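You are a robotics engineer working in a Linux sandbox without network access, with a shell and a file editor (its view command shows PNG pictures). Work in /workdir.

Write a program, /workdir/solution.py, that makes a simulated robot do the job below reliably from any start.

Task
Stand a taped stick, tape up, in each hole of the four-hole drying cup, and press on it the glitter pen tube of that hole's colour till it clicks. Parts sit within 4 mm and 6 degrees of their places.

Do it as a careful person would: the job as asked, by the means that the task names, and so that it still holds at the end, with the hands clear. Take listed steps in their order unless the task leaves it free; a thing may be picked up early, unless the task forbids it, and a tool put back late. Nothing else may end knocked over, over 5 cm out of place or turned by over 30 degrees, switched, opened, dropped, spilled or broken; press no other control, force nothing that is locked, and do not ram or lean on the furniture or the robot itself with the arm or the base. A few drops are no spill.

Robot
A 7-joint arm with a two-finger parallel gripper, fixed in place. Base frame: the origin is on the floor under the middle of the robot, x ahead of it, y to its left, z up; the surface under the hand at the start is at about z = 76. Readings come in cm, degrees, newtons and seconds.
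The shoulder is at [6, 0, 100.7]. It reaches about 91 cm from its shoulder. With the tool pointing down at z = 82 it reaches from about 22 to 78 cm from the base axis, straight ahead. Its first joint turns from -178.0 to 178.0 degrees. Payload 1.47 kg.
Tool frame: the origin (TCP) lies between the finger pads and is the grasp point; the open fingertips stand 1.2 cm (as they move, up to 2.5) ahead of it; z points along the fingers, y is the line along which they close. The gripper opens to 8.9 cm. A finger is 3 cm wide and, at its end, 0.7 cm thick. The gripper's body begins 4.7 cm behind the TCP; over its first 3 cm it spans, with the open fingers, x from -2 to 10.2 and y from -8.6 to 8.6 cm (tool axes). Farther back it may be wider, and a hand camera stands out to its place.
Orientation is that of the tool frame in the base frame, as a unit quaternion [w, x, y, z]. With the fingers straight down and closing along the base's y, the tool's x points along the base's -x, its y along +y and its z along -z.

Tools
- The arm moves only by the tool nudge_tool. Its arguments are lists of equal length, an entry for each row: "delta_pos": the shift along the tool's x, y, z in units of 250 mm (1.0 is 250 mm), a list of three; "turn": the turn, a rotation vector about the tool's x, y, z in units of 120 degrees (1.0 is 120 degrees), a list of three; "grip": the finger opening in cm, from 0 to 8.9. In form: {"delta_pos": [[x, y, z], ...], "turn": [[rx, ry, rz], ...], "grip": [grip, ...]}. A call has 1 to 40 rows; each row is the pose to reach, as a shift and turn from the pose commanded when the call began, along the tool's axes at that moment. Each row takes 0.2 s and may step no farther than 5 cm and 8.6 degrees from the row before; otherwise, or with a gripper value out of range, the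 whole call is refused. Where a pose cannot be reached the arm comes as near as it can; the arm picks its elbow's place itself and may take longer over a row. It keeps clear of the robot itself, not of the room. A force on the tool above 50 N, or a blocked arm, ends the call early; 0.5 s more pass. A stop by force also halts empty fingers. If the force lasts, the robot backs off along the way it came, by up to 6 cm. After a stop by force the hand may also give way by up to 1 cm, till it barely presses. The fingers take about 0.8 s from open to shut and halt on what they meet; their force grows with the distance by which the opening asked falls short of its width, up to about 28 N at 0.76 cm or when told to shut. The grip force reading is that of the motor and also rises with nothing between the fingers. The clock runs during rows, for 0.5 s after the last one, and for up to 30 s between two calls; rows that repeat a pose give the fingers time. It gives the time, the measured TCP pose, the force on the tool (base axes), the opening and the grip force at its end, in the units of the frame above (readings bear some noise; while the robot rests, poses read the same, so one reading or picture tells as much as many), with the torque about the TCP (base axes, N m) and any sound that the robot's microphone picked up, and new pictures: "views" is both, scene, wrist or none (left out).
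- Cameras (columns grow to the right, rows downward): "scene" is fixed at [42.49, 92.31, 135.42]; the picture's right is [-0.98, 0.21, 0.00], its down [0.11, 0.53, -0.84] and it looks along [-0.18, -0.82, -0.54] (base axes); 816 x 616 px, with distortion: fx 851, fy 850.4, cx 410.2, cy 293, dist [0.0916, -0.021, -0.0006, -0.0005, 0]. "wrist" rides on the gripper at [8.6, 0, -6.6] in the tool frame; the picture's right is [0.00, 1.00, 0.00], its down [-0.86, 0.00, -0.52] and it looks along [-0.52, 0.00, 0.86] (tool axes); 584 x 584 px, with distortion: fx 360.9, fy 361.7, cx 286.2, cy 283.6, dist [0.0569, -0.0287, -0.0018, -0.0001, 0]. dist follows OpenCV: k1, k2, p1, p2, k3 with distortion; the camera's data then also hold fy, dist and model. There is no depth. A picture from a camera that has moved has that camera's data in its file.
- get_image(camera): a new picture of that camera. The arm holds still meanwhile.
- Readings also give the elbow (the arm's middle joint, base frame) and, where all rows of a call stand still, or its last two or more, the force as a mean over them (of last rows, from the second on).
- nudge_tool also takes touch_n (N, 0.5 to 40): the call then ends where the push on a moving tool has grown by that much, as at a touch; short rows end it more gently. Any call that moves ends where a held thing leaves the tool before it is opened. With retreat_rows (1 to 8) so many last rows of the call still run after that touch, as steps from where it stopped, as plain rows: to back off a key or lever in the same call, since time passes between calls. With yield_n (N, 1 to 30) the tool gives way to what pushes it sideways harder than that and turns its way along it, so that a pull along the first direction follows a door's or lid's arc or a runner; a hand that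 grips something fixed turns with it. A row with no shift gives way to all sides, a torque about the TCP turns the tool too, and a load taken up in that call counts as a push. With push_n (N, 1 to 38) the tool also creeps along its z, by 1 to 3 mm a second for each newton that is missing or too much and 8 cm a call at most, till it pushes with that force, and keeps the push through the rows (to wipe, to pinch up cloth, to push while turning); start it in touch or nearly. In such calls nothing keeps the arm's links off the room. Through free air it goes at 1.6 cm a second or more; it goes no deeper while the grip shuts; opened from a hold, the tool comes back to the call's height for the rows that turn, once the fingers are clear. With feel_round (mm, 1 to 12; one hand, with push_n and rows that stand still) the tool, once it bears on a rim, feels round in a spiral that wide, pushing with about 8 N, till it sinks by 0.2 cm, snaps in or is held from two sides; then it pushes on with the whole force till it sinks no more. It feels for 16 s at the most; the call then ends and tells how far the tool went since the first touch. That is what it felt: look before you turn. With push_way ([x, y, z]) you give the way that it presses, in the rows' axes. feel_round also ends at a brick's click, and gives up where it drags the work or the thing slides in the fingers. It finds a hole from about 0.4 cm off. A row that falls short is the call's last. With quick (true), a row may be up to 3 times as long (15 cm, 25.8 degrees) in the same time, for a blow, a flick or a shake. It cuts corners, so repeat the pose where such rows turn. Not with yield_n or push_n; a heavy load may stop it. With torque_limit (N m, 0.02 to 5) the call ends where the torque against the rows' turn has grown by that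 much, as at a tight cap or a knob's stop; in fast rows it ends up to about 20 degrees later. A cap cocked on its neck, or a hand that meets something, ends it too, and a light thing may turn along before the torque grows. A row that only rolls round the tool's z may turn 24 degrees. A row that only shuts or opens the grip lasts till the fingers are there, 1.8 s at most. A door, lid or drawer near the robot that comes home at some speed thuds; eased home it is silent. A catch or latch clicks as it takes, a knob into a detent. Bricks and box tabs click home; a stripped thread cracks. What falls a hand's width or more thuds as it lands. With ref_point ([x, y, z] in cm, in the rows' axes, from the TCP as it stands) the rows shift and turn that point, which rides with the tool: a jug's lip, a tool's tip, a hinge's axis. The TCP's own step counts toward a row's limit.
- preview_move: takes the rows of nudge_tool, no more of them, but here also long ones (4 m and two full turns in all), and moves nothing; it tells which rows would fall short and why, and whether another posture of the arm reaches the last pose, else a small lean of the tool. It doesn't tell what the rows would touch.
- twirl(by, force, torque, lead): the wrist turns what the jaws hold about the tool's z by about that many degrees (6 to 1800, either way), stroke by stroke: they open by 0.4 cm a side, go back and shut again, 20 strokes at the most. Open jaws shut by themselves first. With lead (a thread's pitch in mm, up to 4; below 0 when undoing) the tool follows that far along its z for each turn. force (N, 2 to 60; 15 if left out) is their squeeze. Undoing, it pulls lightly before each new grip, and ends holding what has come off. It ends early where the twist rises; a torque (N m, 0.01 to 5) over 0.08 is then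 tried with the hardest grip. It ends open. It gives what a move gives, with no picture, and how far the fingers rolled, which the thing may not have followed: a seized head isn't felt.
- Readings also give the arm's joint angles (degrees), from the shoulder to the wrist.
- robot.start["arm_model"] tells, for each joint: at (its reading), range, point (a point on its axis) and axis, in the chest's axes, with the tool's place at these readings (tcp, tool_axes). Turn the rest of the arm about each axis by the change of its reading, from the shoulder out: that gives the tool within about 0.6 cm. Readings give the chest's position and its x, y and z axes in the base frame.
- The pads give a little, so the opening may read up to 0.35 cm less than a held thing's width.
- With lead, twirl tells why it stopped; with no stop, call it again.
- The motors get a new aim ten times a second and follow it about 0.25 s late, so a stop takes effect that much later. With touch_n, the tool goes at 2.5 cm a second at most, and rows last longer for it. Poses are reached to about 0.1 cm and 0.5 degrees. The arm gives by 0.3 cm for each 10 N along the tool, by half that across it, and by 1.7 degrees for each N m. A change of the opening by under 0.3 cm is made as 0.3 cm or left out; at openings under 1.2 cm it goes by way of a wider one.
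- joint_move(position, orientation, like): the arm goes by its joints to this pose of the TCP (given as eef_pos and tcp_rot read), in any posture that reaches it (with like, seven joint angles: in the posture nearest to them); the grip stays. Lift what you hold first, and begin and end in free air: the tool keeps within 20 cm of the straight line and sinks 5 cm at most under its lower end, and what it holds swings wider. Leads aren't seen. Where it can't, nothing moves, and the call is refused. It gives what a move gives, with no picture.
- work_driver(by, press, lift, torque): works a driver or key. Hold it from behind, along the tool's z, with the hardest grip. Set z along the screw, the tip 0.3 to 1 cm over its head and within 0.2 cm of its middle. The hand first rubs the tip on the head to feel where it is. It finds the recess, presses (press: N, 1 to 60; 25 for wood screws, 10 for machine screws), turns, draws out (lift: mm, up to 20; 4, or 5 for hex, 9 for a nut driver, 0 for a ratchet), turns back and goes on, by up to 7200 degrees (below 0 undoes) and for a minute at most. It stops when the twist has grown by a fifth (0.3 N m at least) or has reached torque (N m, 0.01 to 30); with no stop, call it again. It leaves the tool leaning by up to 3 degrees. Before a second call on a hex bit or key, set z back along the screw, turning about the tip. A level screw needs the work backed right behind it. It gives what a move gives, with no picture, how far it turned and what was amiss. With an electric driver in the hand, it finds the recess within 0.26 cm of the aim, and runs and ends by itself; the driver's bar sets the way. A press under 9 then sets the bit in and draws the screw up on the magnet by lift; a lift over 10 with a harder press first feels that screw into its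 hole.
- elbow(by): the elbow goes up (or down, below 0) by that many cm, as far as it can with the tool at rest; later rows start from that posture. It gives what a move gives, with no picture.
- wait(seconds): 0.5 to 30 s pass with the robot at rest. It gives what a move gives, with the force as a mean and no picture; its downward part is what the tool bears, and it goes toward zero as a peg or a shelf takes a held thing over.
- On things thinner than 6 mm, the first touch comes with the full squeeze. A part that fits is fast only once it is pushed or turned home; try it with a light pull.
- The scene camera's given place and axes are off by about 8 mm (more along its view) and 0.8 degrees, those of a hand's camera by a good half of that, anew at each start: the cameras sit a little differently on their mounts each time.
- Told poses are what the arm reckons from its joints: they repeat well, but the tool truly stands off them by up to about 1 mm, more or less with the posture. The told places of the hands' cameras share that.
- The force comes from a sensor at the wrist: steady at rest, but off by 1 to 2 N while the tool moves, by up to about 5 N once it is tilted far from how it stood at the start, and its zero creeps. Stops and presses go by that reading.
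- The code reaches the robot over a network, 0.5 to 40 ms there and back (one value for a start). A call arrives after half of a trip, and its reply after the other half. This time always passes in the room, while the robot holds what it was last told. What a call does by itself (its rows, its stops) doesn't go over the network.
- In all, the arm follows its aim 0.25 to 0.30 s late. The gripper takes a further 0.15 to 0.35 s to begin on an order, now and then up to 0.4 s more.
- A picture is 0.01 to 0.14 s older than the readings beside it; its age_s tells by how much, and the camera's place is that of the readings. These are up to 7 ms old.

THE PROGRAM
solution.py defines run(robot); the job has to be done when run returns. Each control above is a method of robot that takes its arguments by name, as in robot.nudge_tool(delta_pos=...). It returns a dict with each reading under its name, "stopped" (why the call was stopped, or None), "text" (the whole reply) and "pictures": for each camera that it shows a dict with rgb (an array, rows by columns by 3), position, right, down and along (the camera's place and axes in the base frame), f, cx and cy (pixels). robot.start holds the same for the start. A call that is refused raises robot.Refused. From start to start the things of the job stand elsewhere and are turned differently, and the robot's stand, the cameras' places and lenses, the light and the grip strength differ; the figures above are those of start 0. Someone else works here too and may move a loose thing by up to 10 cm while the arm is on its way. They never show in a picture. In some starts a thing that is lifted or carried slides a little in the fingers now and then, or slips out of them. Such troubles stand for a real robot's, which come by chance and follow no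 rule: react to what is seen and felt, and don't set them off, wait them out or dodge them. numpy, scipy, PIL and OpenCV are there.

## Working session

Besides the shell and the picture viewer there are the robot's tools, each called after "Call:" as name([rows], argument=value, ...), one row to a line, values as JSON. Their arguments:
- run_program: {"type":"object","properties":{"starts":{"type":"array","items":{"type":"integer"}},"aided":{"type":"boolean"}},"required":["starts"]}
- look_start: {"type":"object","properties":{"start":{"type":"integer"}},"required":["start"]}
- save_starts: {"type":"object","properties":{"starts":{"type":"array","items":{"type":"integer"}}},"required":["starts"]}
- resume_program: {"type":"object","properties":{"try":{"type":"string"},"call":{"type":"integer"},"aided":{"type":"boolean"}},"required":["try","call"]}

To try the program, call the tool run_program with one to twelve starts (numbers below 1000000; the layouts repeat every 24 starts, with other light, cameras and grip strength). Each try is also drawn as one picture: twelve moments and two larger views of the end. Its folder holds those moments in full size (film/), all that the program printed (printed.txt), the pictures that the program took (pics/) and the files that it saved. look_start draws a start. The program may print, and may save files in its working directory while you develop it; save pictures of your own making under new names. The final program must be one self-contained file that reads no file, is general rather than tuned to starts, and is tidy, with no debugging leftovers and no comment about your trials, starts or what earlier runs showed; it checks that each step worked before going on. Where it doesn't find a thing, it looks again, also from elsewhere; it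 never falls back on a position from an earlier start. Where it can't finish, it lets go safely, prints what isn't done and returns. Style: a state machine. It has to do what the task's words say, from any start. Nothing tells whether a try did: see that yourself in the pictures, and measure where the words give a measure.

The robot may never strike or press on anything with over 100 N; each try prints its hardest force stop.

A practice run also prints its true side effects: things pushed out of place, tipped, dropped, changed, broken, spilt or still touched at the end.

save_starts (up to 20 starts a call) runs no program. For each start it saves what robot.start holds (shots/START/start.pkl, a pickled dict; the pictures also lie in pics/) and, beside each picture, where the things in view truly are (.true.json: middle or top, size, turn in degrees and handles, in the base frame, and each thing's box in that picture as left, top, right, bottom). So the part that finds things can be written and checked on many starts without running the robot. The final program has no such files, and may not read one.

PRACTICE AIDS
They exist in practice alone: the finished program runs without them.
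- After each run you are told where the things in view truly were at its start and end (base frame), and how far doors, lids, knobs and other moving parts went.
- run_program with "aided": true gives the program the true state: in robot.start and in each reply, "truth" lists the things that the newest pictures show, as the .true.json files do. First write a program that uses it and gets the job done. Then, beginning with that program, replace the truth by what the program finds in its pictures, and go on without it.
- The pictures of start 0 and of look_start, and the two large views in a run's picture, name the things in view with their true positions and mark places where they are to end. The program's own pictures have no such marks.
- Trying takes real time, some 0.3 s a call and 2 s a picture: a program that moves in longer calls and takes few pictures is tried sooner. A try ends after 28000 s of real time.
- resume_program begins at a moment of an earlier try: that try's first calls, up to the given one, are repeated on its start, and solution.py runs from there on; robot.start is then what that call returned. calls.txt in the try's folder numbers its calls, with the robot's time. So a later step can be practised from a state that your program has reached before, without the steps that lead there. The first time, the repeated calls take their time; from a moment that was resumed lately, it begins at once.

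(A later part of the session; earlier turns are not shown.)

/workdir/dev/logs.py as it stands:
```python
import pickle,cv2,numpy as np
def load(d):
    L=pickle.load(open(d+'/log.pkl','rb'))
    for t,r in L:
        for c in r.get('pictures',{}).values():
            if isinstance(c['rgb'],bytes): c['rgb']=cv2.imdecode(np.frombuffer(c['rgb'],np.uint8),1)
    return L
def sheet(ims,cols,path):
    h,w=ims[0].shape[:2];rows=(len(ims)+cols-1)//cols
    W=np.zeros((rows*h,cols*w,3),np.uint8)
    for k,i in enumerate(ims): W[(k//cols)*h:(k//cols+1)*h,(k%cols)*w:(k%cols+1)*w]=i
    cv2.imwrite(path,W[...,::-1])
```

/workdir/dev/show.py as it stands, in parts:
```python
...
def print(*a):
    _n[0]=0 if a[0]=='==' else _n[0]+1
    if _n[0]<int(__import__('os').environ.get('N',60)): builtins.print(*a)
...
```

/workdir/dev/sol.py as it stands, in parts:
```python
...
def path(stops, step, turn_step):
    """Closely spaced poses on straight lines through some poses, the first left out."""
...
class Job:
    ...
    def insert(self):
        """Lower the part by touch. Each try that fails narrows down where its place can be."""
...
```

Call:
run_program(starts=[4,38,40,62,63,64,65,66,67,68], aided=true)

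```text
start 4: the program ran to its end; ended at 412 s after 287 calls; force stops 0; side effects: none; picture: runs/017_start4/film.png
truly, at the start (base frame, cm): four-hole drying cup middle [58.0, 39.8, 81.6], turned 106.0 degrees; taped stick middle [36.5, 51.2, 84.8], turned -24.0 degrees; taped stick middle [40.4, 49.5, 84.8], turned -24.0 degrees; taped stick middle [44.2, 47.8, 84.8], turned -24.0 degrees; taped stick middle [48.1, 46.1, 84.8], turned -24.0 degrees; glitter pen tube middle [64.9, 17.4, 84.8], turned -65.0 degrees; glitter pen tube middle [61.3, 25.0, 84.8], turned -65.0 degrees; glitter pen tube middle [66.7, 13.6, 84.8], turned -65.0 degrees; glitter pen tube middle [63.1, 21.2, 84.8], turned -65.0 degrees; stick block middle [42.3, 48.7, 77.8], turned -24.0 degrees
truly, at the end (base frame, cm): four-hole drying cup middle [58.0, 39.8, 81.6], turned 106.0 degrees; taped stick middle [55.4, 41.2, 86.4], turned -49.0 degrees; taped stick middle [56.5, 37.2, 86.4], turned -58.0 degrees; taped stick middle [59.3, 42.3, 86.4], turned -82.0 degrees; taped stick middle [60.4, 38.4, 86.4], turned -50.0 degrees; glitter pen tube middle [56.5, 37.2, 98.7], turned -60.0 degrees; glitter pen tube middle [55.4, 41.2, 98.7], turned -33.0 degrees; glitter pen tube middle [59.3, 42.3, 98.7], turned -69.0 degrees; glitter pen tube middle [60.4, 38.4, 98.7], turned -64.0 degrees; peg block middle [64.0, 19.3, 78.3], turned -65.0 degrees
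truly, parts that move: scale tare button slides from 0 (shut) to 2 (open) mm: -0 at the start, -0 to -0 on the way, -0 at the end
All four sticks stand in the cup, each with its tube on.

start 38: the program ran to its end; ended at 873 s after 525 calls; force stops 0; side effects: dry stick on the floor; picture: runs/017_start38/film.png
truly, at the start (base frame, cm): four-hole drying cup middle [55.9, 31.5, 81.6], turned 50.0 degrees; taped stick middle [36.1, 45.8, 84.8], turned -33.0 degrees; taped stick middle [39.6, 43.5, 84.8], turned -33.0 degrees; taped stick middle [43.1, 41.2, 84.8], turned -33.0 degrees; taped stick middle [46.6, 38.9, 84.8], turned -33.0 degrees; glitter pen tube middle [73.8, 15.2, 84.8], turned -70.0 degrees; glitter pen tube middle [70.9, 23.1, 84.8], turned -70.0 degrees; glitter pen tube middle [75.2, 11.2, 84.8], turned -70.0 degrees; glitter pen tube middle [72.3, 19.1, 84.8], turned -70.0 degrees; stick block middle [41.3, 42.3, 77.8], turned -33.0 degrees
truly, at the end (base frame, cm): four-hole drying cup middle [55.9, 31.5, 81.6], turned 50.0 degrees; taped stick middle [55.6, 34.4, 86.4], turned -73.0 degrees; taped stick middle [56.1, 28.6, 86.4], turned -55.0 degrees; taped stick middle [58.7, 31.8, 86.4], turned -2.0 degrees; taped stick middle [19.8, 21.5, 0.4], turned -92.0 degrees; glitter pen tube middle [73.8, 15.2, 84.8], turned -70.0 degrees; glitter pen tube middle [55.6, 34.4, 98.7], turned -38.0 degrees; glitter pen tube middle [58.7, 31.8, 98.7], turned -34.0 degrees; glitter pen tube middle [56.1, 28.6, 98.7], turned -42.0 degrees; peg block middle [73.1, 17.1, 78.3], turned -70.0 degrees
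truly, parts that move: scale tare button slides from 0 (shut) to 2 (open) mm: -0 at the start, -0 to -0 on the way, -0 at the end
CARRY: the part slipped out of the fingers
PICK_FALLEN: the fallen part does not show from near by
PICK_FALLEN: the fallen part does not show from near by
PICK_FALLEN: the fallen part does not show from near by
PICK_FALLEN: the fallen part does not show from near by
PICK_FALLEN: the fallen part does not show from near by
PICK_FALLEN: the fallen part does not show from near by
Not done: stick of the teal hole, tube of the teal hole

start 40: the program ran to its end; ended at 735 s after 595 calls; force stops 0; side effects: none; picture: runs/017_start40/film.png
truly, at the start (base frame, cm): four-hole drying cup middle [55.9, 39.7, 81.6], turned -7.0 degrees; taped stick middle [32.7, 50.9, 84.8], turned -40.0 degrees; taped stick middle [35.9, 48.2, 84.8], turned -40.0 degrees; taped stick middle [39.1, 45.5, 84.8], turned -40.0 degrees; taped stick middle [42.3, 42.7, 84.8], turned -40.0 degrees; glitter pen tube middle [72.3, 24.3, 84.8], turned -26.0 degrees; glitter pen tube middle [64.7, 28.0, 84.8], turned -26.0 degrees; glitter pen tube middle [76.0, 22.4, 84.8], turned -26.0 degrees; glitter pen tube middle [68.5, 26.2, 84.8], turned -26.0 degrees; stick block middle [37.5, 46.8, 77.8], turned -40.0 degrees
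truly, at the end (base frame, cm): four-hole drying cup middle [55.9, 39.7, 81.6], turned -8.0 degrees; taped stick middle [54.1, 41.9, 86.4], turned -47.0 degrees; taped stick middle [53.6, 37.9, 86.4], turned -62.0 degrees; taped stick middle [38.4, 44.6, 79.9], turned -38.0 degrees; taped stick middle [57.7, 37.4, 86.4], turned -44.0 degrees; glitter pen tube middle [54.1, 41.9, 98.7], turned 41.0 degrees; glitter pen tube middle [64.7, 28.0, 84.8], turned -26.0 degrees; glitter pen tube middle [57.7, 37.4, 98.7], turned -22.0 degrees; glitter pen tube middle [53.6, 37.9, 98.7], turned -10.0 degrees; peg block middle [70.4, 25.2, 78.3], turned -26.0 degrees
truly, parts that move: scale tare button slides from 0 (shut) to 2 (open) mm: -0 at the start, -0 to -0 on the way, -0 at the end
INSERT: the part did not go in
INSERT: the part did not go in
INSERT: the part did not go in
INSERT: the part did not go in
INSERT: the part did not go in
INSERT: the part did not go in
Not done: stick of the orange hole, tube of the orange hole

start 62: the program ran to its end; ended at 419 s after 292 calls; force stops 0; side effects: none; picture: runs/017_start62/film.png
truly, at the start (base frame, cm): four-hole drying cup middle [55.9, 31.5, 81.6], turned 50.0 degrees; taped stick middle [36.1, 45.8, 84.8], turned -33.0 degrees; taped stick middle [39.6, 43.5, 84.8], turned -33.0 degrees; taped stick middle [43.1, 41.2, 84.8], turned -33.0 degrees; taped stick middle [46.6, 38.9, 84.8], turned -33.0 degrees; glitter pen tube middle [73.8, 15.2, 84.8], turned -70.0 degrees; glitter pen tube middle [70.9, 23.1, 84.8], turned -70.0 degrees; glitter pen tube middle [75.2, 11.2, 84.8], turned -70.0 degrees; glitter pen tube middle [72.3, 19.1, 84.8], turned -70.0 degrees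; stick block middle [41.3, 42.3, 77.8], turned -33.0 degrees
truly, at the end (base frame, cm): four-hole drying cup middle [55.9, 31.5, 81.6], turned 50.0 degrees; taped stick middle [53.0, 31.2, 86.4], turned -67.0 degrees; taped stick middle [55.6, 34.3, 86.4], turned -52.0 degrees; taped stick middle [56.1, 28.6, 86.4], turned -51.0 degrees; taped stick middle [58.7, 31.7, 86.4], turned -62.0 degrees; glitter pen tube middle [53.0, 31.2, 98.7], turned 10.0 degrees; glitter pen tube middle [58.7, 31.7, 98.7], turned -86.0 degrees; glitter pen tube middle [56.1, 28.6, 98.7], turned -26.0 degrees; peg block middle [73.0, 17.1, 78.3], turned -70.0 degrees
truly, parts that move: scale tare button slides from 0 (shut) to 2 (open) mm: -0 at the start, -0 to -0 on the way, -0 at the end
All four sticks stand in the cup, each with its tube on.

start 63: the program ran to its end; ended at 395 s after 283 calls; force stops 0; side effects: none; picture: runs/017_start63/film.png
truly, at the start (base frame, cm): four-hole drying cup middle [52.5, 34.7, 81.6], turned 55.0 degrees; taped stick middle [33.2, 52.8, 84.8], turned -46.0 degrees; taped stick middle [36.2, 49.8, 84.8], turned -46.0 degrees; taped stick middle [39.1, 46.8, 84.8], turned -46.0 degrees; taped stick middle [42.0, 43.8, 84.8], turned -46.0 degrees; glitter pen tube middle [64.7, 21.2, 84.8], turned -14.0 degrees; glitter pen tube middle [56.6, 23.3, 84.8], turned -14.0 degrees; glitter pen tube middle [68.8, 20.1, 84.8], turned -14.0 degrees; glitter pen tube middle [60.6, 22.2, 84.8], turned -14.0 degrees; stick block middle [37.6, 48.3, 77.8], turned -46.0 degrees
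truly, at the end (base frame, cm): four-hole drying cup middle [52.5, 34.7, 81.6], turned 55.0 degrees; taped stick middle [51.9, 37.6, 86.4], turned -70.0 degrees; taped stick middle [49.6, 34.2, 86.4], turned -67.0 degrees; taped stick middle [55.3, 35.2, 86.4], turned -64.0 degrees; taped stick middle [52.9, 31.8, 86.4], turned -63.0 degrees; glitter pen tube middle [49.6, 34.2, 98.7], turned 19.0 degrees; glitter pen tube middle [51.9, 37.6, 98.7], turned 14.0 degrees; glitter pen tube middle [55.3, 35.2, 98.7], turned 48.0 degrees; glitter pen tube middle [52.9, 31.8, 98.7], turned 28.0 degrees; peg block middle [62.7, 21.6, 78.3], turned -14.0 degrees
truly, parts that move: scale tare button slides from 0 (shut) to 2 (open) mm: -0 at the start, -0 to -0 on the way, -0 at the end
All four sticks stand in the cup, each with its tube on.

start 64: the program ran to its end; ended at 407 s after 287 calls; force stops 0; side effects: none; picture: runs/017_start64/film.png
truly, at the start (base frame, cm): four-hole drying cup middle [55.9, 39.7, 81.6], turned -7.0 degrees; taped stick middle [32.7, 50.9, 84.8], turned -40.0 degrees; taped stick middle [35.9, 48.2, 84.8], turned -40.0 degrees; taped stick middle [39.1, 45.5, 84.8], turned -40.0 degrees; taped stick middle [42.3, 42.7, 84.8], turned -40.0 degrees; glitter pen tube middle [72.3, 24.3, 84.8], turned -26.0 degrees; glitter pen tube middle [64.7, 28.0, 84.8], turned -26.0 degrees; glitter pen tube middle [76.0, 22.4, 84.8], turned -26.0 degrees; glitter pen tube middle [68.5, 26.2, 84.8], turned -26.0 degrees
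truly, at the end (base frame, cm): four-hole drying cup middle [56.0, 39.7, 81.6], turned -7.0 degrees; taped stick middle [54.1, 41.9, 86.4], turned -45.0 degrees; taped stick middle [53.6, 37.9, 86.4], turned -61.0 degrees; taped stick middle [58.2, 41.4, 86.4], turned -41.0 degrees; taped stick middle [57.7, 37.4, 86.4], turned -54.0 degrees; glitter pen tube middle [58.2, 41.4, 98.7], turned -43.0 degrees; glitter pen tube middle [57.6, 37.4, 98.7], turned -22.0 degrees; glitter pen tube middle [53.6, 37.9, 98.7], turned -11.0 degrees; peg block middle [70.3, 25.2, 78.3], turned -26.0 degrees
truly, parts that move: scale tare button slides from 0 (shut) to 2 (open) mm: -0 at the start, -0 to -0 on the way, -0 at the end
All four sticks stand in the cup, each with its tube on.

start 65: the program ran to its end; ended at 416 s after 291 calls; force stops 0; side effects: none; picture: runs/017_start65/film.png
truly, at the start (base frame, cm): four-hole drying cup middle [51.3, 35.1, 81.6], turned 94.0 degrees; taped stick middle [30.0, 46.6, 84.8], turned -40.0 degrees; taped stick middle [33.2, 43.9, 84.8], turned -40.0 degrees; taped stick middle [36.5, 41.3, 84.8], turned -40.0 degrees; taped stick middle [39.7, 38.6, 84.8], turned -40.0 degrees; glitter pen tube middle [69.7, 16.3, 84.8], turned -51.0 degrees; glitter pen tube middle [64.4, 22.8, 84.8], turned -51.0 degrees; glitter pen tube middle [72.3, 13.0, 84.8], turned -51.0 degrees; glitter pen tube middle [67.0, 19.5, 84.8], turned -51.0 degrees; stick block middle [34.8, 42.6, 77.8], turned -40.0 degrees; peg block middle [68.4, 17.9, 78.3], turned -51.0 degrees
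truly, at the end (base frame, cm): four-hole drying cup middle [51.3, 35.1, 81.6], turned 94.0 degrees; taped stick middle [49.1, 36.9, 86.4], turned -93.0 degrees; taped stick middle [49.4, 32.9, 86.5], turned -64.0 degrees; taped stick middle [53.1, 37.3, 86.4], turned -98.0 degrees; taped stick middle [53.4, 33.1, 86.4], turned -54.0 degrees; glitter pen tube middle [49.6, 33.0, 98.7], turned -73.0 degrees; glitter pen tube middle [49.1, 36.9, 98.7], turned -31.0 degrees; glitter pen tube middle [53.1, 37.3, 98.7], turned -12.0 degrees; glitter pen tube middle [53.4, 33.2, 98.7], turned -34.0 degrees; peg block middle [68.4, 17.9, 78.3], turned -51.0 degrees
truly, parts that move: scale tare button slides from 0 (shut) to 2 (open) mm: -0 at the start, -0 to -0 on the way, -0 at the end
All four sticks stand in the cup, each with its tube on.

start 66: the program ran to its end; ended at 1147 s after 727 calls; force stops 0; side effects: none; picture: runs/017_start66/film.png
truly, at the start (base frame, cm): four-hole drying cup middle [48.2, 47.8, 81.6], turned -84.0 degrees; taped stick middle [25.6, 58.0, 84.8], turned -42.0 degrees; taped stick middle [28.7, 55.2, 84.8], turned -42.0 degrees; taped stick middle [31.9, 52.4, 84.8], turned -42.0 degrees; taped stick middle [35.0, 49.6, 84.8], turned -42.0 degrees; glitter pen tube middle [64.5, 27.8, 84.8], turned -36.0 degrees; glitter pen tube middle [57.7, 32.7, 84.8], turned -36.0 degrees; glitter pen tube middle [67.9, 25.3, 84.8], turned -36.0 degrees; glitter pen tube middle [61.1, 30.3, 84.8], turned -36.0 degrees; stick block middle [30.3, 53.8, 77.8], turned -42.0 degrees
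truly, at the end (base frame, cm): four-hole drying cup middle [48.2, 47.8, 81.6], turned -83.0 degrees; taped stick middle [45.9, 49.6, 86.5], turned -4.0 degrees; taped stick middle [46.4, 45.5, 86.4], turned -50.0 degrees; taped stick middle [49.9, 50.1, 86.4], turned -34.0 degrees; taped stick middle [50.4, 45.9, 86.4], turned -51.0 degrees; glitter pen tube middle [49.9, 50.1, 98.7], turned -35.0 degrees; glitter pen tube middle [50.4, 45.9, 98.7], turned -38.0 degrees; glitter pen tube middle [62.8, 20.3, 77.7], turned 11.0 degrees; peg block middle [62.7, 29.1, 78.3], turned -36.0 degrees; tile coaster middle [71.4, 48.1, 76.4], turned -41.0 degrees
truly, parts that move: scale tare button slides from 0 (shut) to 2 (open) mm: -0 at the start, -0 to -0 on the way, -0 at the end
INSERT: the part did not go in
INSERT: the part did not go in
INSERT: the part did not go in
INSERT: the part did not go in
INSERT: the part did not go in
INSERT: the part did not go in
Not done: tube of the red hole

start 67: the program ran to its end; ended at 414 s after 290 calls; force stops 0; side effects: none; picture: runs/017_start67/film.png
truly, at the start (base frame, cm): four-hole drying cup middle [44.8, 43.3, 81.6], turned 166.0 degrees; taped stick middle [32.1, 64.5, 84.8], turned -60.0 degrees; taped stick middle [34.2, 60.9, 84.8], turned -60.0 degrees; taped stick middle [36.3, 57.2, 84.8], turned -60.0 degrees; taped stick middle [38.4, 53.6, 84.8], turned -60.0 degrees; glitter pen tube middle [61.2, 27.1, 84.8], turned -37.0 degrees; glitter pen tube middle [54.4, 32.1, 84.8], turned -37.0 degrees; glitter pen tube middle [64.5, 24.6, 84.8], turned -37.0 degrees; glitter pen tube middle [57.8, 29.6, 84.8], turned -37.0 degrees; peg block middle [59.5, 28.4,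 78.3], turned -37.0 degrees; stick block middle [35.2, 59.1, 77.8], turned -60.0 degrees; wooden coaster middle [59.4, 53.0, 76.4], turned -50.0 degrees; tile coaster middle [67.9, 44.5, 76.4], turned -41.0 degrees
truly, at the end (base frame, cm): four-hole drying cup middle [44.8, 43.3, 81.6], turned 166.0 degrees; taped stick middle [43.3, 45.7, 86.4], turned -78.0 degrees; taped stick middle [42.3, 41.8, 86.4], turned -76.0 degrees; taped stick middle [47.3, 44.7, 86.4], turned -93.0 degrees; taped stick middle [46.3, 40.7, 86.4], turned -54.0 degrees; glitter pen tube middle [46.3, 40.7, 98.7], turned 22.0 degrees; glitter pen tube middle [42.3, 41.8, 98.7], turned -23.0 degrees; glitter pen tube middle [43.3, 45.7, 98.7], turned 17.0 degrees; glitter pen tube middle [47.3, 44.7, 98.7], turned -67.0 degrees; peg block middle [58.7, 29.1, 78.3], turned -40.0 degrees; tile coaster middle [67.9, 44.5, 76.4], turned -41.0 degrees
truly, parts that move: scale tare button slides from 0 (shut) to 2 (open) mm: -0 at the start, -0 to -0 on the way, -0 at the end
All four sticks stand in the cup, each with its tube on.

start 68: the program ran to its end; ended at 414 s after 287 calls; force stops 0; side effects: none; picture: runs/017_start68/film.png
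truly, at the start (base frame, cm): four-hole drying cup middle [47.1, 50.1, 81.6], turned -78.0 degrees; taped stick middle [30.4, 68.6, 84.8], turned -71.0 degrees; taped stick middle [31.8, 64.7, 84.8], turned -71.0 degrees; taped stick middle [33.2, 60.7, 84.8], turned -71.0 degrees; taped stick middle [34.6, 56.7, 84.8], turned -71.0 degrees; glitter pen tube middle [57.9, 32.6, 84.8], turned -38.0 degrees; glitter pen tube middle [51.3, 37.8, 84.8], turned -38.0 degrees; glitter pen tube middle [61.2, 30.0, 84.8], turned -38.0 degrees; glitter pen tube middle [54.6, 35.2, 84.8], turned -38.0 degrees; stick block middle [32.5, 62.7, 77.8], turned -71.0 degrees
truly, at the end (base frame, cm): four-hole drying cup middle [47.1, 50.1, 81.6], turned -78.0 degrees; taped stick middle [44.6, 51.6, 86.4], turned -73.0 degrees; taped stick middle [48.6, 52.4, 86.4], turned -118.0 degrees; taped stick middle [45.4, 47.6, 86.4], turned -86.0 degrees; taped stick middle [49.4, 48.5, 86.4], turned -86.0 degrees; glitter pen tube middle [48.6, 52.4, 98.7], turned -35.0 degrees; glitter pen tube middle [49.4, 48.5, 98.7], turned 31.0 degrees; glitter pen tube middle [45.4, 47.6, 98.7], turned -32.0 degrees; glitter pen tube middle [44.6, 51.6, 98.7], turned 22.0 degrees; peg block middle [56.2, 33.9, 78.3], turned -38.0 degrees; tile coaster middle [67.9, 51.6, 76.4], turned -41.0 degrees
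truly, parts that move: scale tare button slides from 0 (shut) to 2 (open) mm: -0 at the start, -0 to -0 on the way, -0 at the end
All four sticks stand in the cup, each with its tube on.
```

```bash
cd /workdir && N=45 python dev/show.py runs/017_start38 runs/017_start40 runs/017_start66 runs/017_start67 runs/017_start62 runs/017_start65
```

```text
== runs/017_start38
48 EVENT stopped in row 4: the held thing left the tool; the commanded pose is now the measured one ['heard: thud'] [56.32, 33.51, 111.45]
48 ! the part slipped out of the fingers ('stick', 'red')
49 EVENT None ['heard: thud'] [40.95, 23.25, 119.9]
90 fitted [39.8 58.6 89.3] 0.64/0.38 | err [ 3.66 12.84  4.54] az -96 tilt 16.9 true yaw -33.0 tilt 0
173 PICK_FALLEN ('stick', 'teal')
188 examined [40.5 59.9 89.8] 0.19 | err [-15.14  25.49   3.36] az -96 tilt 19.4 true yaw -74.0 tilt 0
188 ! the fallen part does not show from near  ('stick', 'teal')
228 fitted [36.7 51.5 83.1] 0.66/0.44 | err [-18.88  17.11  -3.34] az -118 tilt 53.6 true yaw -74.0 tilt 0
228 PICK_FALLEN ('stick', 'teal')
243 examined [36.1 50.6 82.1] 0.23 | err [-19.51  16.17  -4.3 ] az -104 tilt 42.7 true yaw -74.0 tilt 0
243 ! the fallen part does not show from near  ('stick', 'teal')
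270 fitted [37.1 52.  82.9] 0.70/0.44 | err [-18.51  17.59  -3.46] az -88 tilt 29.7 true yaw -74.0 tilt 0
270 PICK_FALLEN ('stick', 'teal')
285 examined [38.6 51.4 84.3] 0.32 | err [-16.95  17.    -2.09] az -94 tilt 37.3 true yaw -74.0 tilt 0
285 ! the fallen part does not show from near  ('stick', 'teal')
299 fitted [27.7 47.7 86.7] 0.61/0.33 | err [-27.86  13.33   0.26] az -149 tilt 12.9 true yaw -74.0 tilt 0
299 PICK_FALLEN ('stick', 'teal')
312 examined [27.6 48.7 86.9] 0.27 | err [-28.02  14.3    0.54] az -162 tilt 15.1 true yaw -74.0 tilt 0
312 ! the fallen part does not show from near  ('stick', 'teal')
313 untangle [  -7.8   43.9  102.9  104.4  -42.6   88.  -110. ]
328 fitted [39.4 52.6 85.9] 0.65/0.41 | err [-16.17  18.23  -0.51] az -89 tilt 29.2 true yaw -74.0 tilt 0
328 PICK_FALLEN ('stick', 'teal')
343 examined [40.  54.1 82.7] 0.30 | err [-15.56  19.7   -3.66] az -93 tilt 36.2 true yaw -74.0 tilt 0
343 ! the fallen part does not show from near  ('stick', 'teal')
357 fitted [36.3 49.7 85.6] 0.67/0.41 | err [-19.3   15.26  -0.8 ] az 18 tilt 41.3 true yaw -74.0 tilt 0
357 PICK_FALLEN ('stick', 'teal')
371 examined [34.4 48.4 84.6] 0.21 | err [-21.22  13.99  -1.81] az 19 tilt 41.2 true yaw -74.0 tilt 0
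371 ! the fallen part does not show from near  ('stick', 'teal')
412 fitted [37.7 51.3 85.3] 0.70/0.45 | err [-17.91  16.9   -1.14] az -86 tilt 27.4 true yaw -74.0 tilt 0
511 STATE VERIFY None
525 END clock 873.00 cpu 73.70
Not done: stick of the teal hole, tube of the teal hole
   tubes at end z: [84.8, 98.7, 98.7, 98.7]
== runs/017_start40
79 probe [0. 0. 0.] Probe.RIM [0.0, 0.1, -0.2]
82 probe [-0.24  0.    0.  ] Probe.RIM [0.2, 0.0, -0.2]
85 probe [0.24 0.   0.  ] Probe.RIM [0.3, -0.1, -0.4]
88 probe [ 0.  -0.3  0. ] Probe.RIM [0.4, -0.2, -0.6]
91 probe [0.  0.3 0. ] Probe.RIM [0.5, -0.3, -0.5]
94 probe [-0.3 -0.3  0. ] Probe.RIM [0.3, 0.1, -0.4]
97 probe [-0.3  0.3  0. ] Probe.RIM [0.1, -0.1, -0.2]
100 probe [ 0.3 -0.3  0. ] Probe.RIM [0.3, -0.1, -0.2]
103 probe [0.3 0.3 0. ] Probe.RIM [0.1, 0.0, -0.3]
106 probe [-0.54  0.    0.  ] Probe.RIM [0.3, 0.0, -0.2]
109 probe [0.54 0.   0.  ] Probe.RIM [0.3, -0.1, -0.3]
112 probe [ 0.  -0.6  0. ] Probe.RIM [0.1, -0.1, -0.2]
115 probe [0.  0.6 0. ] Probe.RIM [0.2, 0.0, -0.3]
118 probe [-0.54 -0.42  0.  ] Probe.RIM [0.1, 0.0, -0.2]
121 probe [-0.54  0.42  0.  ] Probe.RIM [0.2, 0.0, -0.4]
124 probe [ 0.54 -0.42  0.  ] Probe.RIM [0.2, 0.0, -0.4]
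124 ! the part did not go in ('stick', 'orange')
135 probe [0. 0. 0.] Probe.RIM [0.3, 0.1, -0.1]
138 probe [-0.24  0.    0.  ] Probe.RIM [0.1, 0.2, -0.4]
141 probe [0.24 0.   0.  ] Probe.RIM [0.1, 0.1, -0.3]
144 probe [ 0.  -0.3  0. ] Probe.RIM [0.3, 0.0, -0.4]
147 probe [0.  0.3 0. ] Probe.RIM [0.3, 0.1, -0.4]
150 probe [-0.3 -0.3  0. ] Probe.RIM [0.1, 0.1, -0.3]
153 probe [-0.3  0.3  0. ] Probe.RIM [0.2, 0.1, -0.3]
156 probe [ 0.3 -0.3  0. ] Probe.RIM [0.3, 0.1, -0.4]
159 probe [0.3 0.3 0. ] Probe.RIM [0.1, 0.1, -0.4]
162 probe [-0.54  0.    0.  ] Probe.RIM [0.2, 0.0, -0.2]
165 probe [0.54 0.   0.  ] Probe.RIM [0.5, 0.0, -0.5]
168 probe [ 0.  -0.6  0. ] Probe.RIM [0.2, 0.0, -0.4]
171 probe [0.  0.6 0. ] Probe.RIM [0.1, -0.1, -0.2]
174 probe [-0.54 -0.42  0.  ] Probe.RIM [0.2, 0.0, -0.4]
177 probe [-0.54  0.42  0.  ] Probe.RIM [0.3, 0.0, -0.5]
180 probe [ 0.54 -0.42  0.  ] Probe.RIM [0.2, 0.0, -0.4]
180 ! the part did not go in ('stick', 'orange')
192 probe [0. 0. 0.] Probe.RIM [0.3, -0.1, -0.2]
195 probe [-0.24  0.    0.  ] Probe.RIM [0.3, -0.2, -0.3]
198 probe [0.24 0.   0.  ] Probe.RIM [0.2, -0.2, -0.3]
201 probe [ 0.  -0.3  0. ] Probe.RIM [0.1, -0.2, -0.2]
204 probe [0.  0.3 0. ] Probe.RIM [0.2, 0.0, -0.2]
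207 probe [-0.3 -0.3  0. ] Probe.RIM [0.2, -0.1, -0.4]
210 probe [-0.3  0.3  0. ] Probe.RIM [0.1, -0.2, -0.2]
213 probe [ 0.3 -0.3  0. ] Probe.RIM [0.2, -0.2, -0.3]
216 probe [0.3 0.3 0. ] Probe.RIM [0.1, -0.1, -0.6]
219 probe [-0.54  0.    0.  ] Probe.RIM [0.1, -0.3, -0.2]
   tubes at end z: [84.8, 98.7, 98.7, 98.7]
== runs/017_start66
231 probe [0. 0. 0.] Probe.BESIDE [0.6, 0.0, -0.7]
235 probe [-0.84 -0.54  0.  ] Probe.BESIDE [0.5, 0.3, -0.1]
239 probe [ 0.54 -0.84  0.  ] Probe.BESIDE [0.7, 0.2, 0.2]
243 probe [-0.54  0.84  0.  ] Probe.BESIDE [0.7, 0.0, -0.7]
247 probe [0.84 0.54 0.  ] Probe.BESIDE [0.1, -0.1, 0.2]
251 probe [0. 0. 0.] Probe.BESIDE [0.0, -0.4, -0.4]
255 probe [-0.3  -1.14  0.  ] Probe.BESIDE [0.5, 0.2, -0.1]
259 probe [-1.14  0.3   0.  ] Probe.BESIDE [0.3, -0.1, -0.4]
263 probe [ 1.14 -0.3   0.  ] Probe.BESIDE [0.4, 0.0, -0.1]
267 probe [0.3  1.14 0.  ] Probe.BESIDE [0.3, 0.2, 0.0]
271 probe [-1.14 -0.72  0.  ] Probe.BESIDE [0.4, 0.5, 0.1]
275 probe [ 0.72 -1.14  0.  ] Probe.BESIDE [0.1, 0.2, -0.2]
279 probe [-0.72  1.14  0.  ] Probe.BESIDE [1.0, 0.0, -0.5]
283 probe [1.14 0.72 0.  ] Probe.BESIDE [0.4, 0.0, -0.1]
287 probe [0. 0. 0.] Probe.BESIDE [0.6, -0.1, -0.8]
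291 probe [-0.18 -1.08  0.  ] Probe.BESIDE [0.7, 0.2, 0.1]
291 ! the part did not go in ('tube', 'red')
304 probe [0. 0. 0.] Probe.BESIDE [1.0, 0.3, -0.3]
308 probe [-0.84 -0.54  0.  ] Probe.BESIDE [0.5, -0.1, -0.7]
312 probe [ 0.54 -0.84  0.  ] Probe.BESIDE [0.6, 0.3, -0.5]
316 probe [-0.54  0.84  0.  ] Probe.BESIDE [0.8, -0.1, -0.3]
320 probe [0.84 0.54 0.  ] Probe.BESIDE [0.7, 0.1, -0.2]
324 probe [0. 0. 0.] Probe.BESIDE [0.7, 0.1, -0.3]
328 probe [-0.3  -1.14  0.  ] Probe.BESIDE [0.3, 0.1, -0.3]
332 probe [-1.14  0.3   0.  ] Probe.BESIDE [0.4, 0.0, -0.5]
336 probe [ 1.14 -0.3   0.  ] Probe.BESIDE [0.8, 0.1, -0.5]
340 probe [0.3  1.14 0.  ] Probe.BESIDE [0.5, 0.4, -0.5]
344 probe [-1.14 -0.72  0.  ] Probe.BESIDE [0.9, 0.2, 0.0]
348 probe [ 0.72 -1.14  0.  ] Probe.BESIDE [0.6, -0.1, -0.1]
352 probe [-0.72  1.14  0.  ] Probe.BESIDE [0.4, -0.3, 0.5]
356 probe [1.14 0.72 0.  ] Probe.BESIDE [0.6, 0.0, 0.2]
360 probe [0. 0. 0.] Probe.BESIDE [0.6, 0.0, -0.3]
364 probe [-0.18 -1.08  0.  ] Probe.BESIDE [0.7, 0.2, 0.2]
364 ! the part did not go in ('tube', 'red')
378 probe [0. 0. 0.] Probe.BESIDE [0.9, 0.1, -0.4]
382 probe [-0.84 -0.54  0.  ] Probe.BESIDE [1.0, 0.0, -0.8]
386 probe [ 0.54 -0.84  0.  ] Probe.BESIDE [0.4, -0.2, -0.3]
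390 probe [-0.54  0.84  0.  ] Probe.BESIDE [0.7, 0.1, -0.2]
394 probe [0.84 0.54 0.  ] Probe.BESIDE [0.6, 0.0, -0.4]
398 probe [0. 0. 0.] Probe.BESIDE [0.3, -0.2, -0.1]
402 probe [-0.3  -1.14  0.  ] Probe.BESIDE [0.8, 0.0, -0.4]
406 probe [-1.14  0.3   0.  ] Probe.BESIDE [0.8, -0.2, -0.3]
410 probe [ 1.14 -0.3   0.  ] Probe.BESIDE [0.7, 0.4, 0.0]
414 probe [0.3  1.14 0.  ] Probe.BESIDE [0.9, -0.1, -0.1]
   tubes at end z: [77.7, 98.7, 98.7, 98.7]
== runs/017_start67
276 STATE VERIFY None
290 END clock 414.20 cpu 8.94
All four sticks stand in the cup, each with its tube on.
   tubes at end z: [98.7, 98.7, 98.7, 98.7]
== runs/017_start62
278 STATE VERIFY None
292 END clock 419.10 cpu 8.71
All four sticks stand in the cup, each with its tube on.
   tubes at end z: [98.7, 98.7, 98.7, 98.7]
== runs/017_start65
277 STATE VERIFY None
291 END clock 416.10 cpu 9.36
All four sticks stand in the cup, each with its tube on.
   tubes at end z: [98.7, 98.7, 98.7, 98.7]
```

```bash
cd /workdir && sed -n '/^6[0-9] /p;/^7[0-9] /p;/^8[0-2] /p' runs/017_start40/out.txt | head -40; echo; sed -n '/^21[0-9] /p;/^22[0-9] /p;/^23[0-1] /p;/^29[1-9] /p;/^30[0-4] /p' runs/017_start66/out.txt | head -50; cat dev/rec.py; ls runs/017_start40 runs/017_start40/pics | head -30
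```

```text
61 standing [39.11 45.38 93.1 ] 0.92 -139.08 -139.29
64 standing [39.13 45.46 93.1 ] 0.89 -138.78 -139.29
68 STATE CARRY ('stick', 'orange')
68 delivery 15.00 0 0.57
73 cup [-0.06  0.    0.03] 0.97 1.00
73 tip [0.3  0.46 0.  ] 0.72 [289.96 328.47] True
76 cup [ 0.04 -0.02  0.01] 0.74 0.81
76 STATE INSERT ('stick', 'orange')
79 probe [0. 0. 0.] Probe.RIM [0.0, 0.1, -0.2]
82 probe [-0.24  0.    0.  ] Probe.RIM [0.2, 0.0, -0.2]

211 standing [67.91 25.35 91.8 ] 0.81 0.38 0.71
214 standing [67.94 25.32 91.8 ] 0.85 -1.76 0.71
218 STATE CARRY ('tube', 'red')
218 delivery -15.00 0 0.57
223 cup [-0.02  0.02 -0.03] 0.85 0.97
223 tip [-0.35 -0.18  0.  ] 0.49 [283.63 326.96] True
226 cup [ 0.05 -0.04 -0.03] 0.83 1.00
226 STATE INSERT ('tube', 'red')
230 inserted False -0.72 [1.5, 0.3, 0.7]
231 probe [0. 0. 0.] Probe.BESIDE [0.6, 0.0, -0.7]
291 probe [-0.18 -1.08  0.  ] Probe.BESIDE [0.7, 0.2, 0.1]
291 TROUBLE the part did not go in
291 STATE RECOVER ('tube', 'red')
292 STATE CARRY ('tube', 'red')
292 delivery 45.00 0 0.60
296 cup [-0.02 -0.01  0.09] 0.86 1.00
296 tip [-0.3 -0.   0. ] 0.46 [282.52 332.98] True
299 cup [ 0.01 -0.03 -0.04] 0.69 1.00
299 STATE INSERT ('tube', 'red')
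303 inserted False -0.71 [0.5, 0.1, 0.2]
304 probe [0. 0. 0.] Probe.BESIDE [1.0, 0.3, -0.3]
import sys,re,glob; sys.path.insert(0,'/workdir/dev')
import sol; from sol import *
from logs import load,sheet
np.set_printoptions(precision=2,suppress=True,linewidth=200)
nums=lambda l:[float(x) for x in re.findall(r'-?\d+\.\d*',l)]
class Rec:
    def __init__(s,d):
        s.d=d; s.L=L=load(d); s.lines=[l.split() for l in open(d+'/out.txt') if l[:1].isdigit()]
        s.surveys=[int(l[0]) for l in s.lines if l[1]=='loose']
        m=nums(' '.join([l for l in s.lines if l[1]=='mount'][0][2:])); s.optics=o=Optics()
        V=s.views(s.surveys[0],11); F=[detect_cup(v,m[6:8],20) for v in V]
        o.mount,s.cup,s.misfit=calibrate(*zip(*[(v,f) for v,f in zip(V,F) if f.share>.6])); v=V[0]
        o.black=np.percentile(v.rgb,.5,(0,1)); o.white=np.median(sample(v.rgb,v.project(level(s.cup,LID)+heading(np.arange(0,360,15.)))),0)
    def pics(s,k,n): return [j for j in range(k+1) if 'wrist' in s.L[j][1]['pictures']][-n:]
    def views(s,k,n=6): return [View(s.L[j][1],'wrist',s.optics) for j in s.pics(k,n)]
    def truth(s,k,name,n=6):
        T=[]
        for j in s.pics(k,n)[::-1]:
            for t in s.L[j][1]['truth']:
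                if t['name']==name and not any(np.linalg.norm(np.subtract(t['centre'],u['centre']))<.5 for u in T): T.append(t)
        return T
runs/017_start40:
calls.txt
film
film.png
log.pkl
out.txt
pics
printed.txt
solution.py

runs/017_start40/pics:
000_scene.json
000_scene.png
000_wrist.json
000_wrist.png
005_wrist.json
005_wrist.png
007_wrist.json
007_wrist.png
011_wrist.json
011_wrist.png
014_wrist.json
014_wrist.png
016_wrist.json
016_wrist.png
020_wrist.json
020_wrist.png
025_wrist.json
025_wrist.png
027_wrist.json
```

```bash
cd /workdir && cat dev/logs.py && python - <<'E'
import sys; sys.path.insert(0,'dev')
from rec import *
for d,ks in (('runs/017_start40',range(64,83)),('runs/017_start66',range(214,232))):
    L=load(d)
    for k in ks:
        r=L[k][1]
        T=[(t['name'][:5],t['centre'],t['tilt']) for t in r.get('truth',[]) if t['name'] in('taped stick','glitter pen tube') and t['centre'][2]>87 or t.get('tilt',0)>1] if r['pictures'] else ''
        print(k,r['eef_pos'],r['width'],r['grasp_force'],r['contact_force'],(r['stopped'] or '')[:30],T)
E
```

```text
import pickle,cv2,numpy as np
def load(d):
    L=pickle.load(open(d+'/log.pkl','rb'))
    for t,r in L:
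        for c in r.get('pictures',{}).values():
            if isinstance(c['rgb'],bytes): c['rgb']=cv2.imdecode(np.frombuffer(c['rgb'],np.uint8),1)
    return L
def sheet(ims,cols,path):
    h,w=ims[0].shape[:2];rows=(len(ims)+cols-1)//cols
    W=np.zeros((rows*h,cols*w,3),np.uint8)
    for k,i in enumerate(ims): W[(k//cols)*h:(k//cols+1)*h,(k%cols)*w:(k%cols+1)*w]=i
    cv2.imwrite(path,W[...,::-1])
64 [38.49, 44.59, 98.04] 2.41 0.0 [0.2, 0.0, 0.0]  []
65 [39.13, 45.5, 96.58] 2.41 0.1 [0.0, 0.3, -0.2]  
66 [39.14, 45.37, 91.86] 2.41 0.2 [0.2, 0.0, -0.1]  
67 [39.14, 45.37, 91.85] 0.72 20.7 [0.2, 0.0, -0.1]  
68 [39.12, 45.36, 96.37] 0.68 21.1 [0.2, 0.0, -0.1]  
69 [39.17, 45.34, 111.5] 0.68 20.7 [0.3, -0.2, -0.1]  
70 [44.78, 43.79, 111.46] 0.68 20.6 [0.0, 0.1, 0.2]  
71 [44.75, 43.78, 111.41] 0.68 21.0 [0.2, 0.0, -0.1]  [('taped', [44.7, 43.7, 101.1], 0)]
72 [48.08, 42.57, 111.42] 0.68 20.6 [0.3, 0.2, 0.3]  
73 [48.06, 42.57, 111.39] 0.68 20.6 [0.1, -0.2, -0.1]  [('taped', [48.0, 42.5, 101.1], 0)]
74 [55.47, 42.37, 111.39] 0.68 21.0 [0.5, 0.1, -0.3]  
75 [58.2, 41.27, 111.43] 0.68 21.3 [0.2, 0.1, 0.1]  
76 [58.18, 41.27, 111.44] 0.68 21.4 [0.2, 0.2, -0.2]  [('taped', [57.9, 40.9, 101.1], 1)]
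77 [58.24, 41.36, 111.41] 0.68 20.9 [0.1, 0.0, -0.3]  
78 [58.37, 41.32, 105.73] 0.68 20.9 [0.4, -0.1, 0.6] stopped in row 14: the force o 
79 [58.23, 41.43, 106.35] 0.68 21.1 [0.0, 0.1, -0.2]  
80 [58.08, 41.28, 106.3] 0.68 20.8 [0.2, 0.0, -0.2]  
81 [58.07, 41.3, 105.74] 0.68 21.0 [0.2, 0.0, 0.2] stopped in row 4: the force on 
82 [58.02, 41.31, 106.33] 0.68 21.4 [0.2, 0.0, -0.2]  
214 [67.02, 24.87, 96.75] 2.83 0.0 [0.5, 0.4, 0.1]  [('glitt', [50.0, 50.1, 98.7], 0), ('glitt', [45.8, 49.6, 98.7], 0)]
215 [68.01, 25.25, 95.21] 2.83 0.1 [0.5, 0.0, 0.3]  
216 [67.97, 25.35, 90.54] 2.83 0.1 [0.8, 0.1, -0.1]  
217 [67.97, 25.35, 90.54] 1.2 28.2 [0.7, 0.3, -0.1]  
218 [67.96, 25.37, 95.1] 1.17 28.0 [0.9, 0.3, -0.1]  
219 [67.89, 25.35, 109.48] 1.17 27.6 [0.9, 0.2, -0.5]  
220 [55.68, 38.26, 109.56] 1.17 28.0 [0.8, -0.2, -0.3]  
221 [55.69, 38.28, 109.56] 1.17 27.6 [0.8, 0.0, -0.1]  [('glitt', [50.0, 50.1, 98.7], 0), ('glitt', [55.7, 38.3, 100.9], 0), ('glitt', [45.8, 49.6, 98.7], 0)]
222 [53.45, 41.04, 109.57] 1.17 28.1 [0.8, -0.2, -0.2]  
223 [53.46, 41.02, 109.57] 1.17 28.8 [0.4, -0.1, -0.3]  [('glitt', [50.0, 50.1, 98.7], 0), ('glitt', [53.5, 41.0, 100.9], 0), ('glitt', [45.8, 49.6, 98.7], 0)]
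224 [48.28, 43.15, 109.49] 1.17 28.5 [0.9, 0.1, 0.1]  
225 [46.53, 45.49, 109.6] 1.17 27.9 [1.2, -0.6, 0.6]  
226 [46.5, 45.5, 109.58] 1.17 27.5 [1.1, -0.2, 0.3]  [('glitt', [50.0, 50.1, 98.7], 0), ('glitt', [46.8, 45.6, 100.9], 3), ('glitt', [45.8, 49.6, 98.7], 0)]
227 [46.4, 45.51, 109.59] 1.17 28.2 [1.4, -0.1, -0.1]  
228 [46.43, 45.48, 108.65] 1.17 28.1 [1.2, 0.4, 0.0]  
229 [46.38, 45.56, 106.43] 1.17 28.2 [1.7, 0.7, 0.1]  
230 [46.49, 45.57, 103.72] 1.17 27.7 [1.5, 0.3, 0.7]  
231 [46.41, 45.57, 108.66] 1.17 27.7 [0.6, 0.0, -0.7]  
```

```bash
cd /workdir && cat > tmp/slides.py <<'E'
import sys,glob,pickle,numpy as np,os
for d in sorted(glob.glob('runs/*')):
    if not os.path.exists(d+'/log.pkl'): continue
    n=int(d[5:8])
    try: L=pickle.load(open(d+'/log.pkl','rb'))
    except Exception as e: print(d,e); continue
    hook='HOOK' in open(d+'/out.txt').read() if os.path.exists(d+'/out.txt') else False
    out=[]
    for k,e in enumerate(L):
        r=e[1] if isinstance(e,tuple) else e
        if 'left the tool' in (r.get('stopped') or '') and not hook: out.append(('OUT',k,r['clock'],r['eef_pos'],r['stopped'][:18]))
        if r.get('pictures') and 0.4<r['width']<1.4 and r['grasp_force']>10:
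            T=[t for t in r.get('truth',[]) if t['name'] in('taped stick','glitter pen tube') and np.hypot(*np.subtract(t['centre'],r['eef_pos'])[:2])<1.5 and t['centre'][2]>99.5]
            for t in T:
                top=t['centre'][2]+(8.25 if 'stick' in t['name'] else 7)
                if abs(top-r['eef_pos'][2]-1.25)>.25: out.append((t['name'][:5],k,r['clock'],round(top-r['eef_pos'][2],2),t['tilt']))
    print(d,'hook' if hook else '',out[:4] if not hook else '')
E
python tmp/slides.py | awk 'length($0)>26' | cut -c1-230
```

```text
runs/006_start4  [('OUT', 171, 260.9, [61.16, 28.55, 109.97], 'stopped in row 4: ')]
runs/008_start38  [('OUT', 90, 151.0, [62.75, 25.56, 110.0], 'stopped in row 4: '), ('OUT', 91, 151.5, [62.76, 25.57, 110.01], 'stopped in row 1: ')]
runs/008_start40  [('OUT', 159, 234.9, [72.66, 21.3, 109.93], 'stopped in row 1: ')]
runs/009_start48  [('glitt', 239, 323.2, 0.99, 0)]
runs/017_start38  [('OUT', 48, 72.8, [56.32, 33.51, 111.45], 'stopped in row 4: '), ('glitt', 426, 747.4, 0.93, 0), ('glitt', 428, 749.5, 0.93, 0), ('glitt', 431, 753.0, 0.94, 0)]
runs/017_start40  [('taped', 71, 107.7, -2.06, 0), ('taped', 73, 109.8, -2.04, 0), ('taped', 76, 113.3, -2.09, 1), ('taped', 127, 167.3, -1.98, 5)]
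runs/017_start66  [('glitt', 221, 324.8, -1.66, 0), ('glitt', 223, 327.0, -1.67, 0), ('glitt', 226, 330.4, -1.68, 3), ('glitt', 294, 444.1, -1.68, 13)]
```

```bash
cd /workdir && python - <<'E'
import sys; sys.path.insert(0,'dev')
from rec import *
ims=[]
for d,ks in (('runs/017_start40',(47,73,127)),('runs/017_start66',(195,223,294))):
    L=load(d)
    for k in ks:
        while 'wrist' not in L[k][1]['pictures']: k-=1
        im=L[k][1]['pictures']['wrist']['rgb'][150:450,186:386]
        ims.append(cv2.resize(im,None,fx=2,fy=2,interpolation=cv2.INTER_CUBIC)); print(k,L[k][1]['width'])
sheet(ims,3,'tmp/a.png')
E
```

```text
46 0.72
73 0.68
127 0.68
193 1.2
223 1.17
294 1.2
```

View /workdir/tmp/a.png

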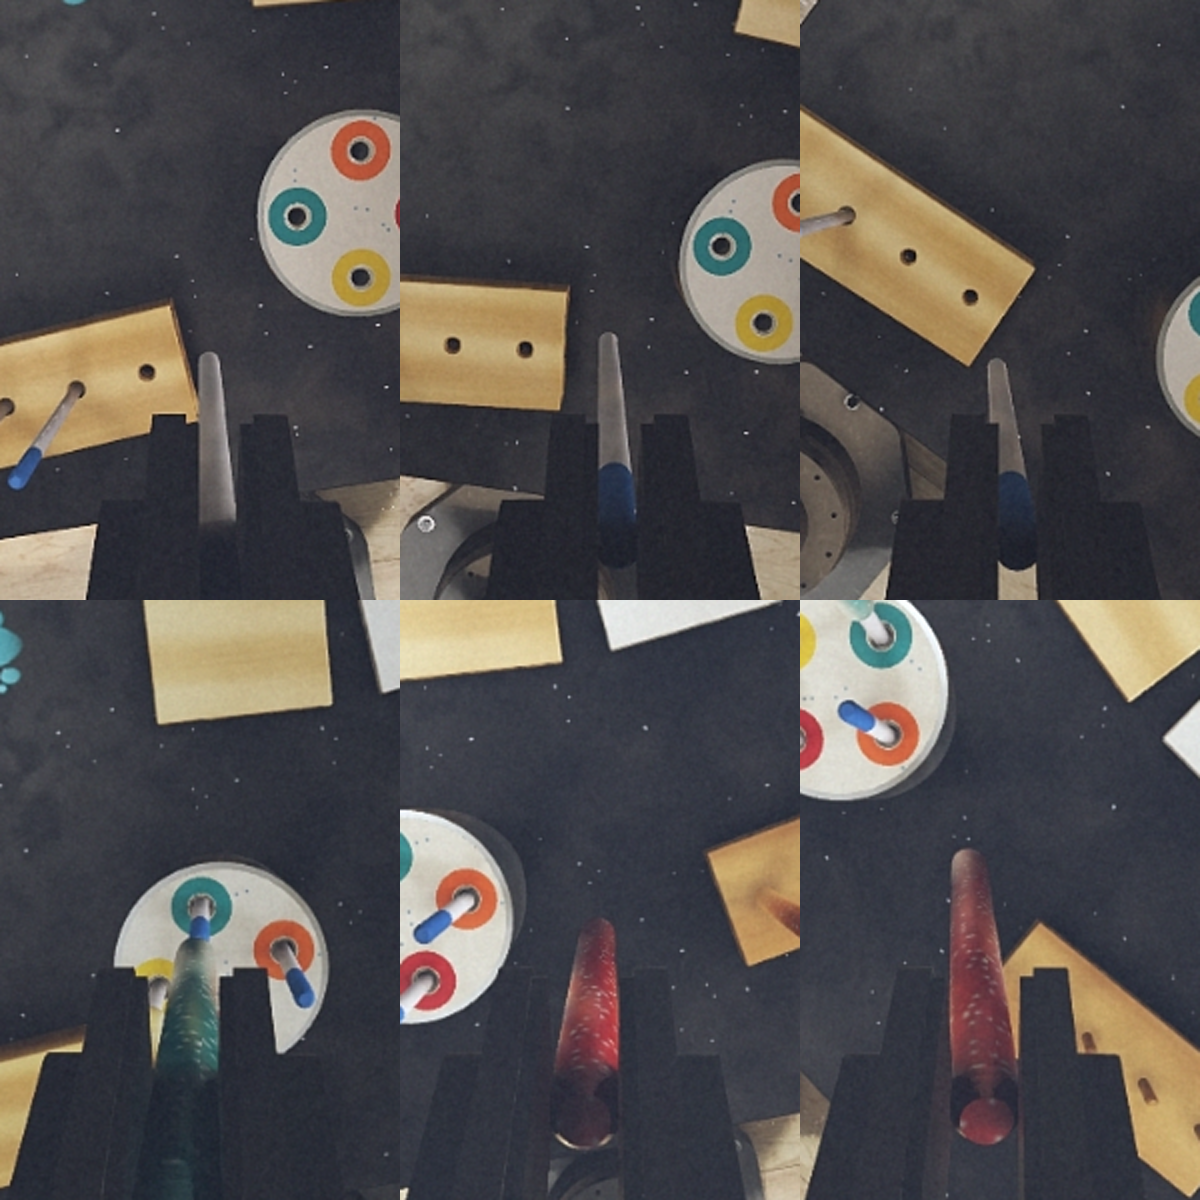

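```bash
cd /workdir && python - <<'E'
import sys; sys.path.insert(0,'dev')
from rec import *
ims=[]
for d in ('runs/017_start4','runs/017_start63','runs/017_start67'):
    L=load(d); ks=[int(l.split()[0]) for l in open(d+'/out.txt') if ' tip ' in l]
    for k in ks[2:]:
        im=L[k][1]['pictures']['wrist']['rgb'][300:584,236:336]
        im=(255*(im/255.)**0.55).astype(np.uint8)
        ims.append(cv2.resize(im,None,fx=1.6,fy=1.6,interpolation=cv2.INTER_CUBIC))
sheet(ims,9,'tmp/a.png')
E
```

```text
(no output)
```

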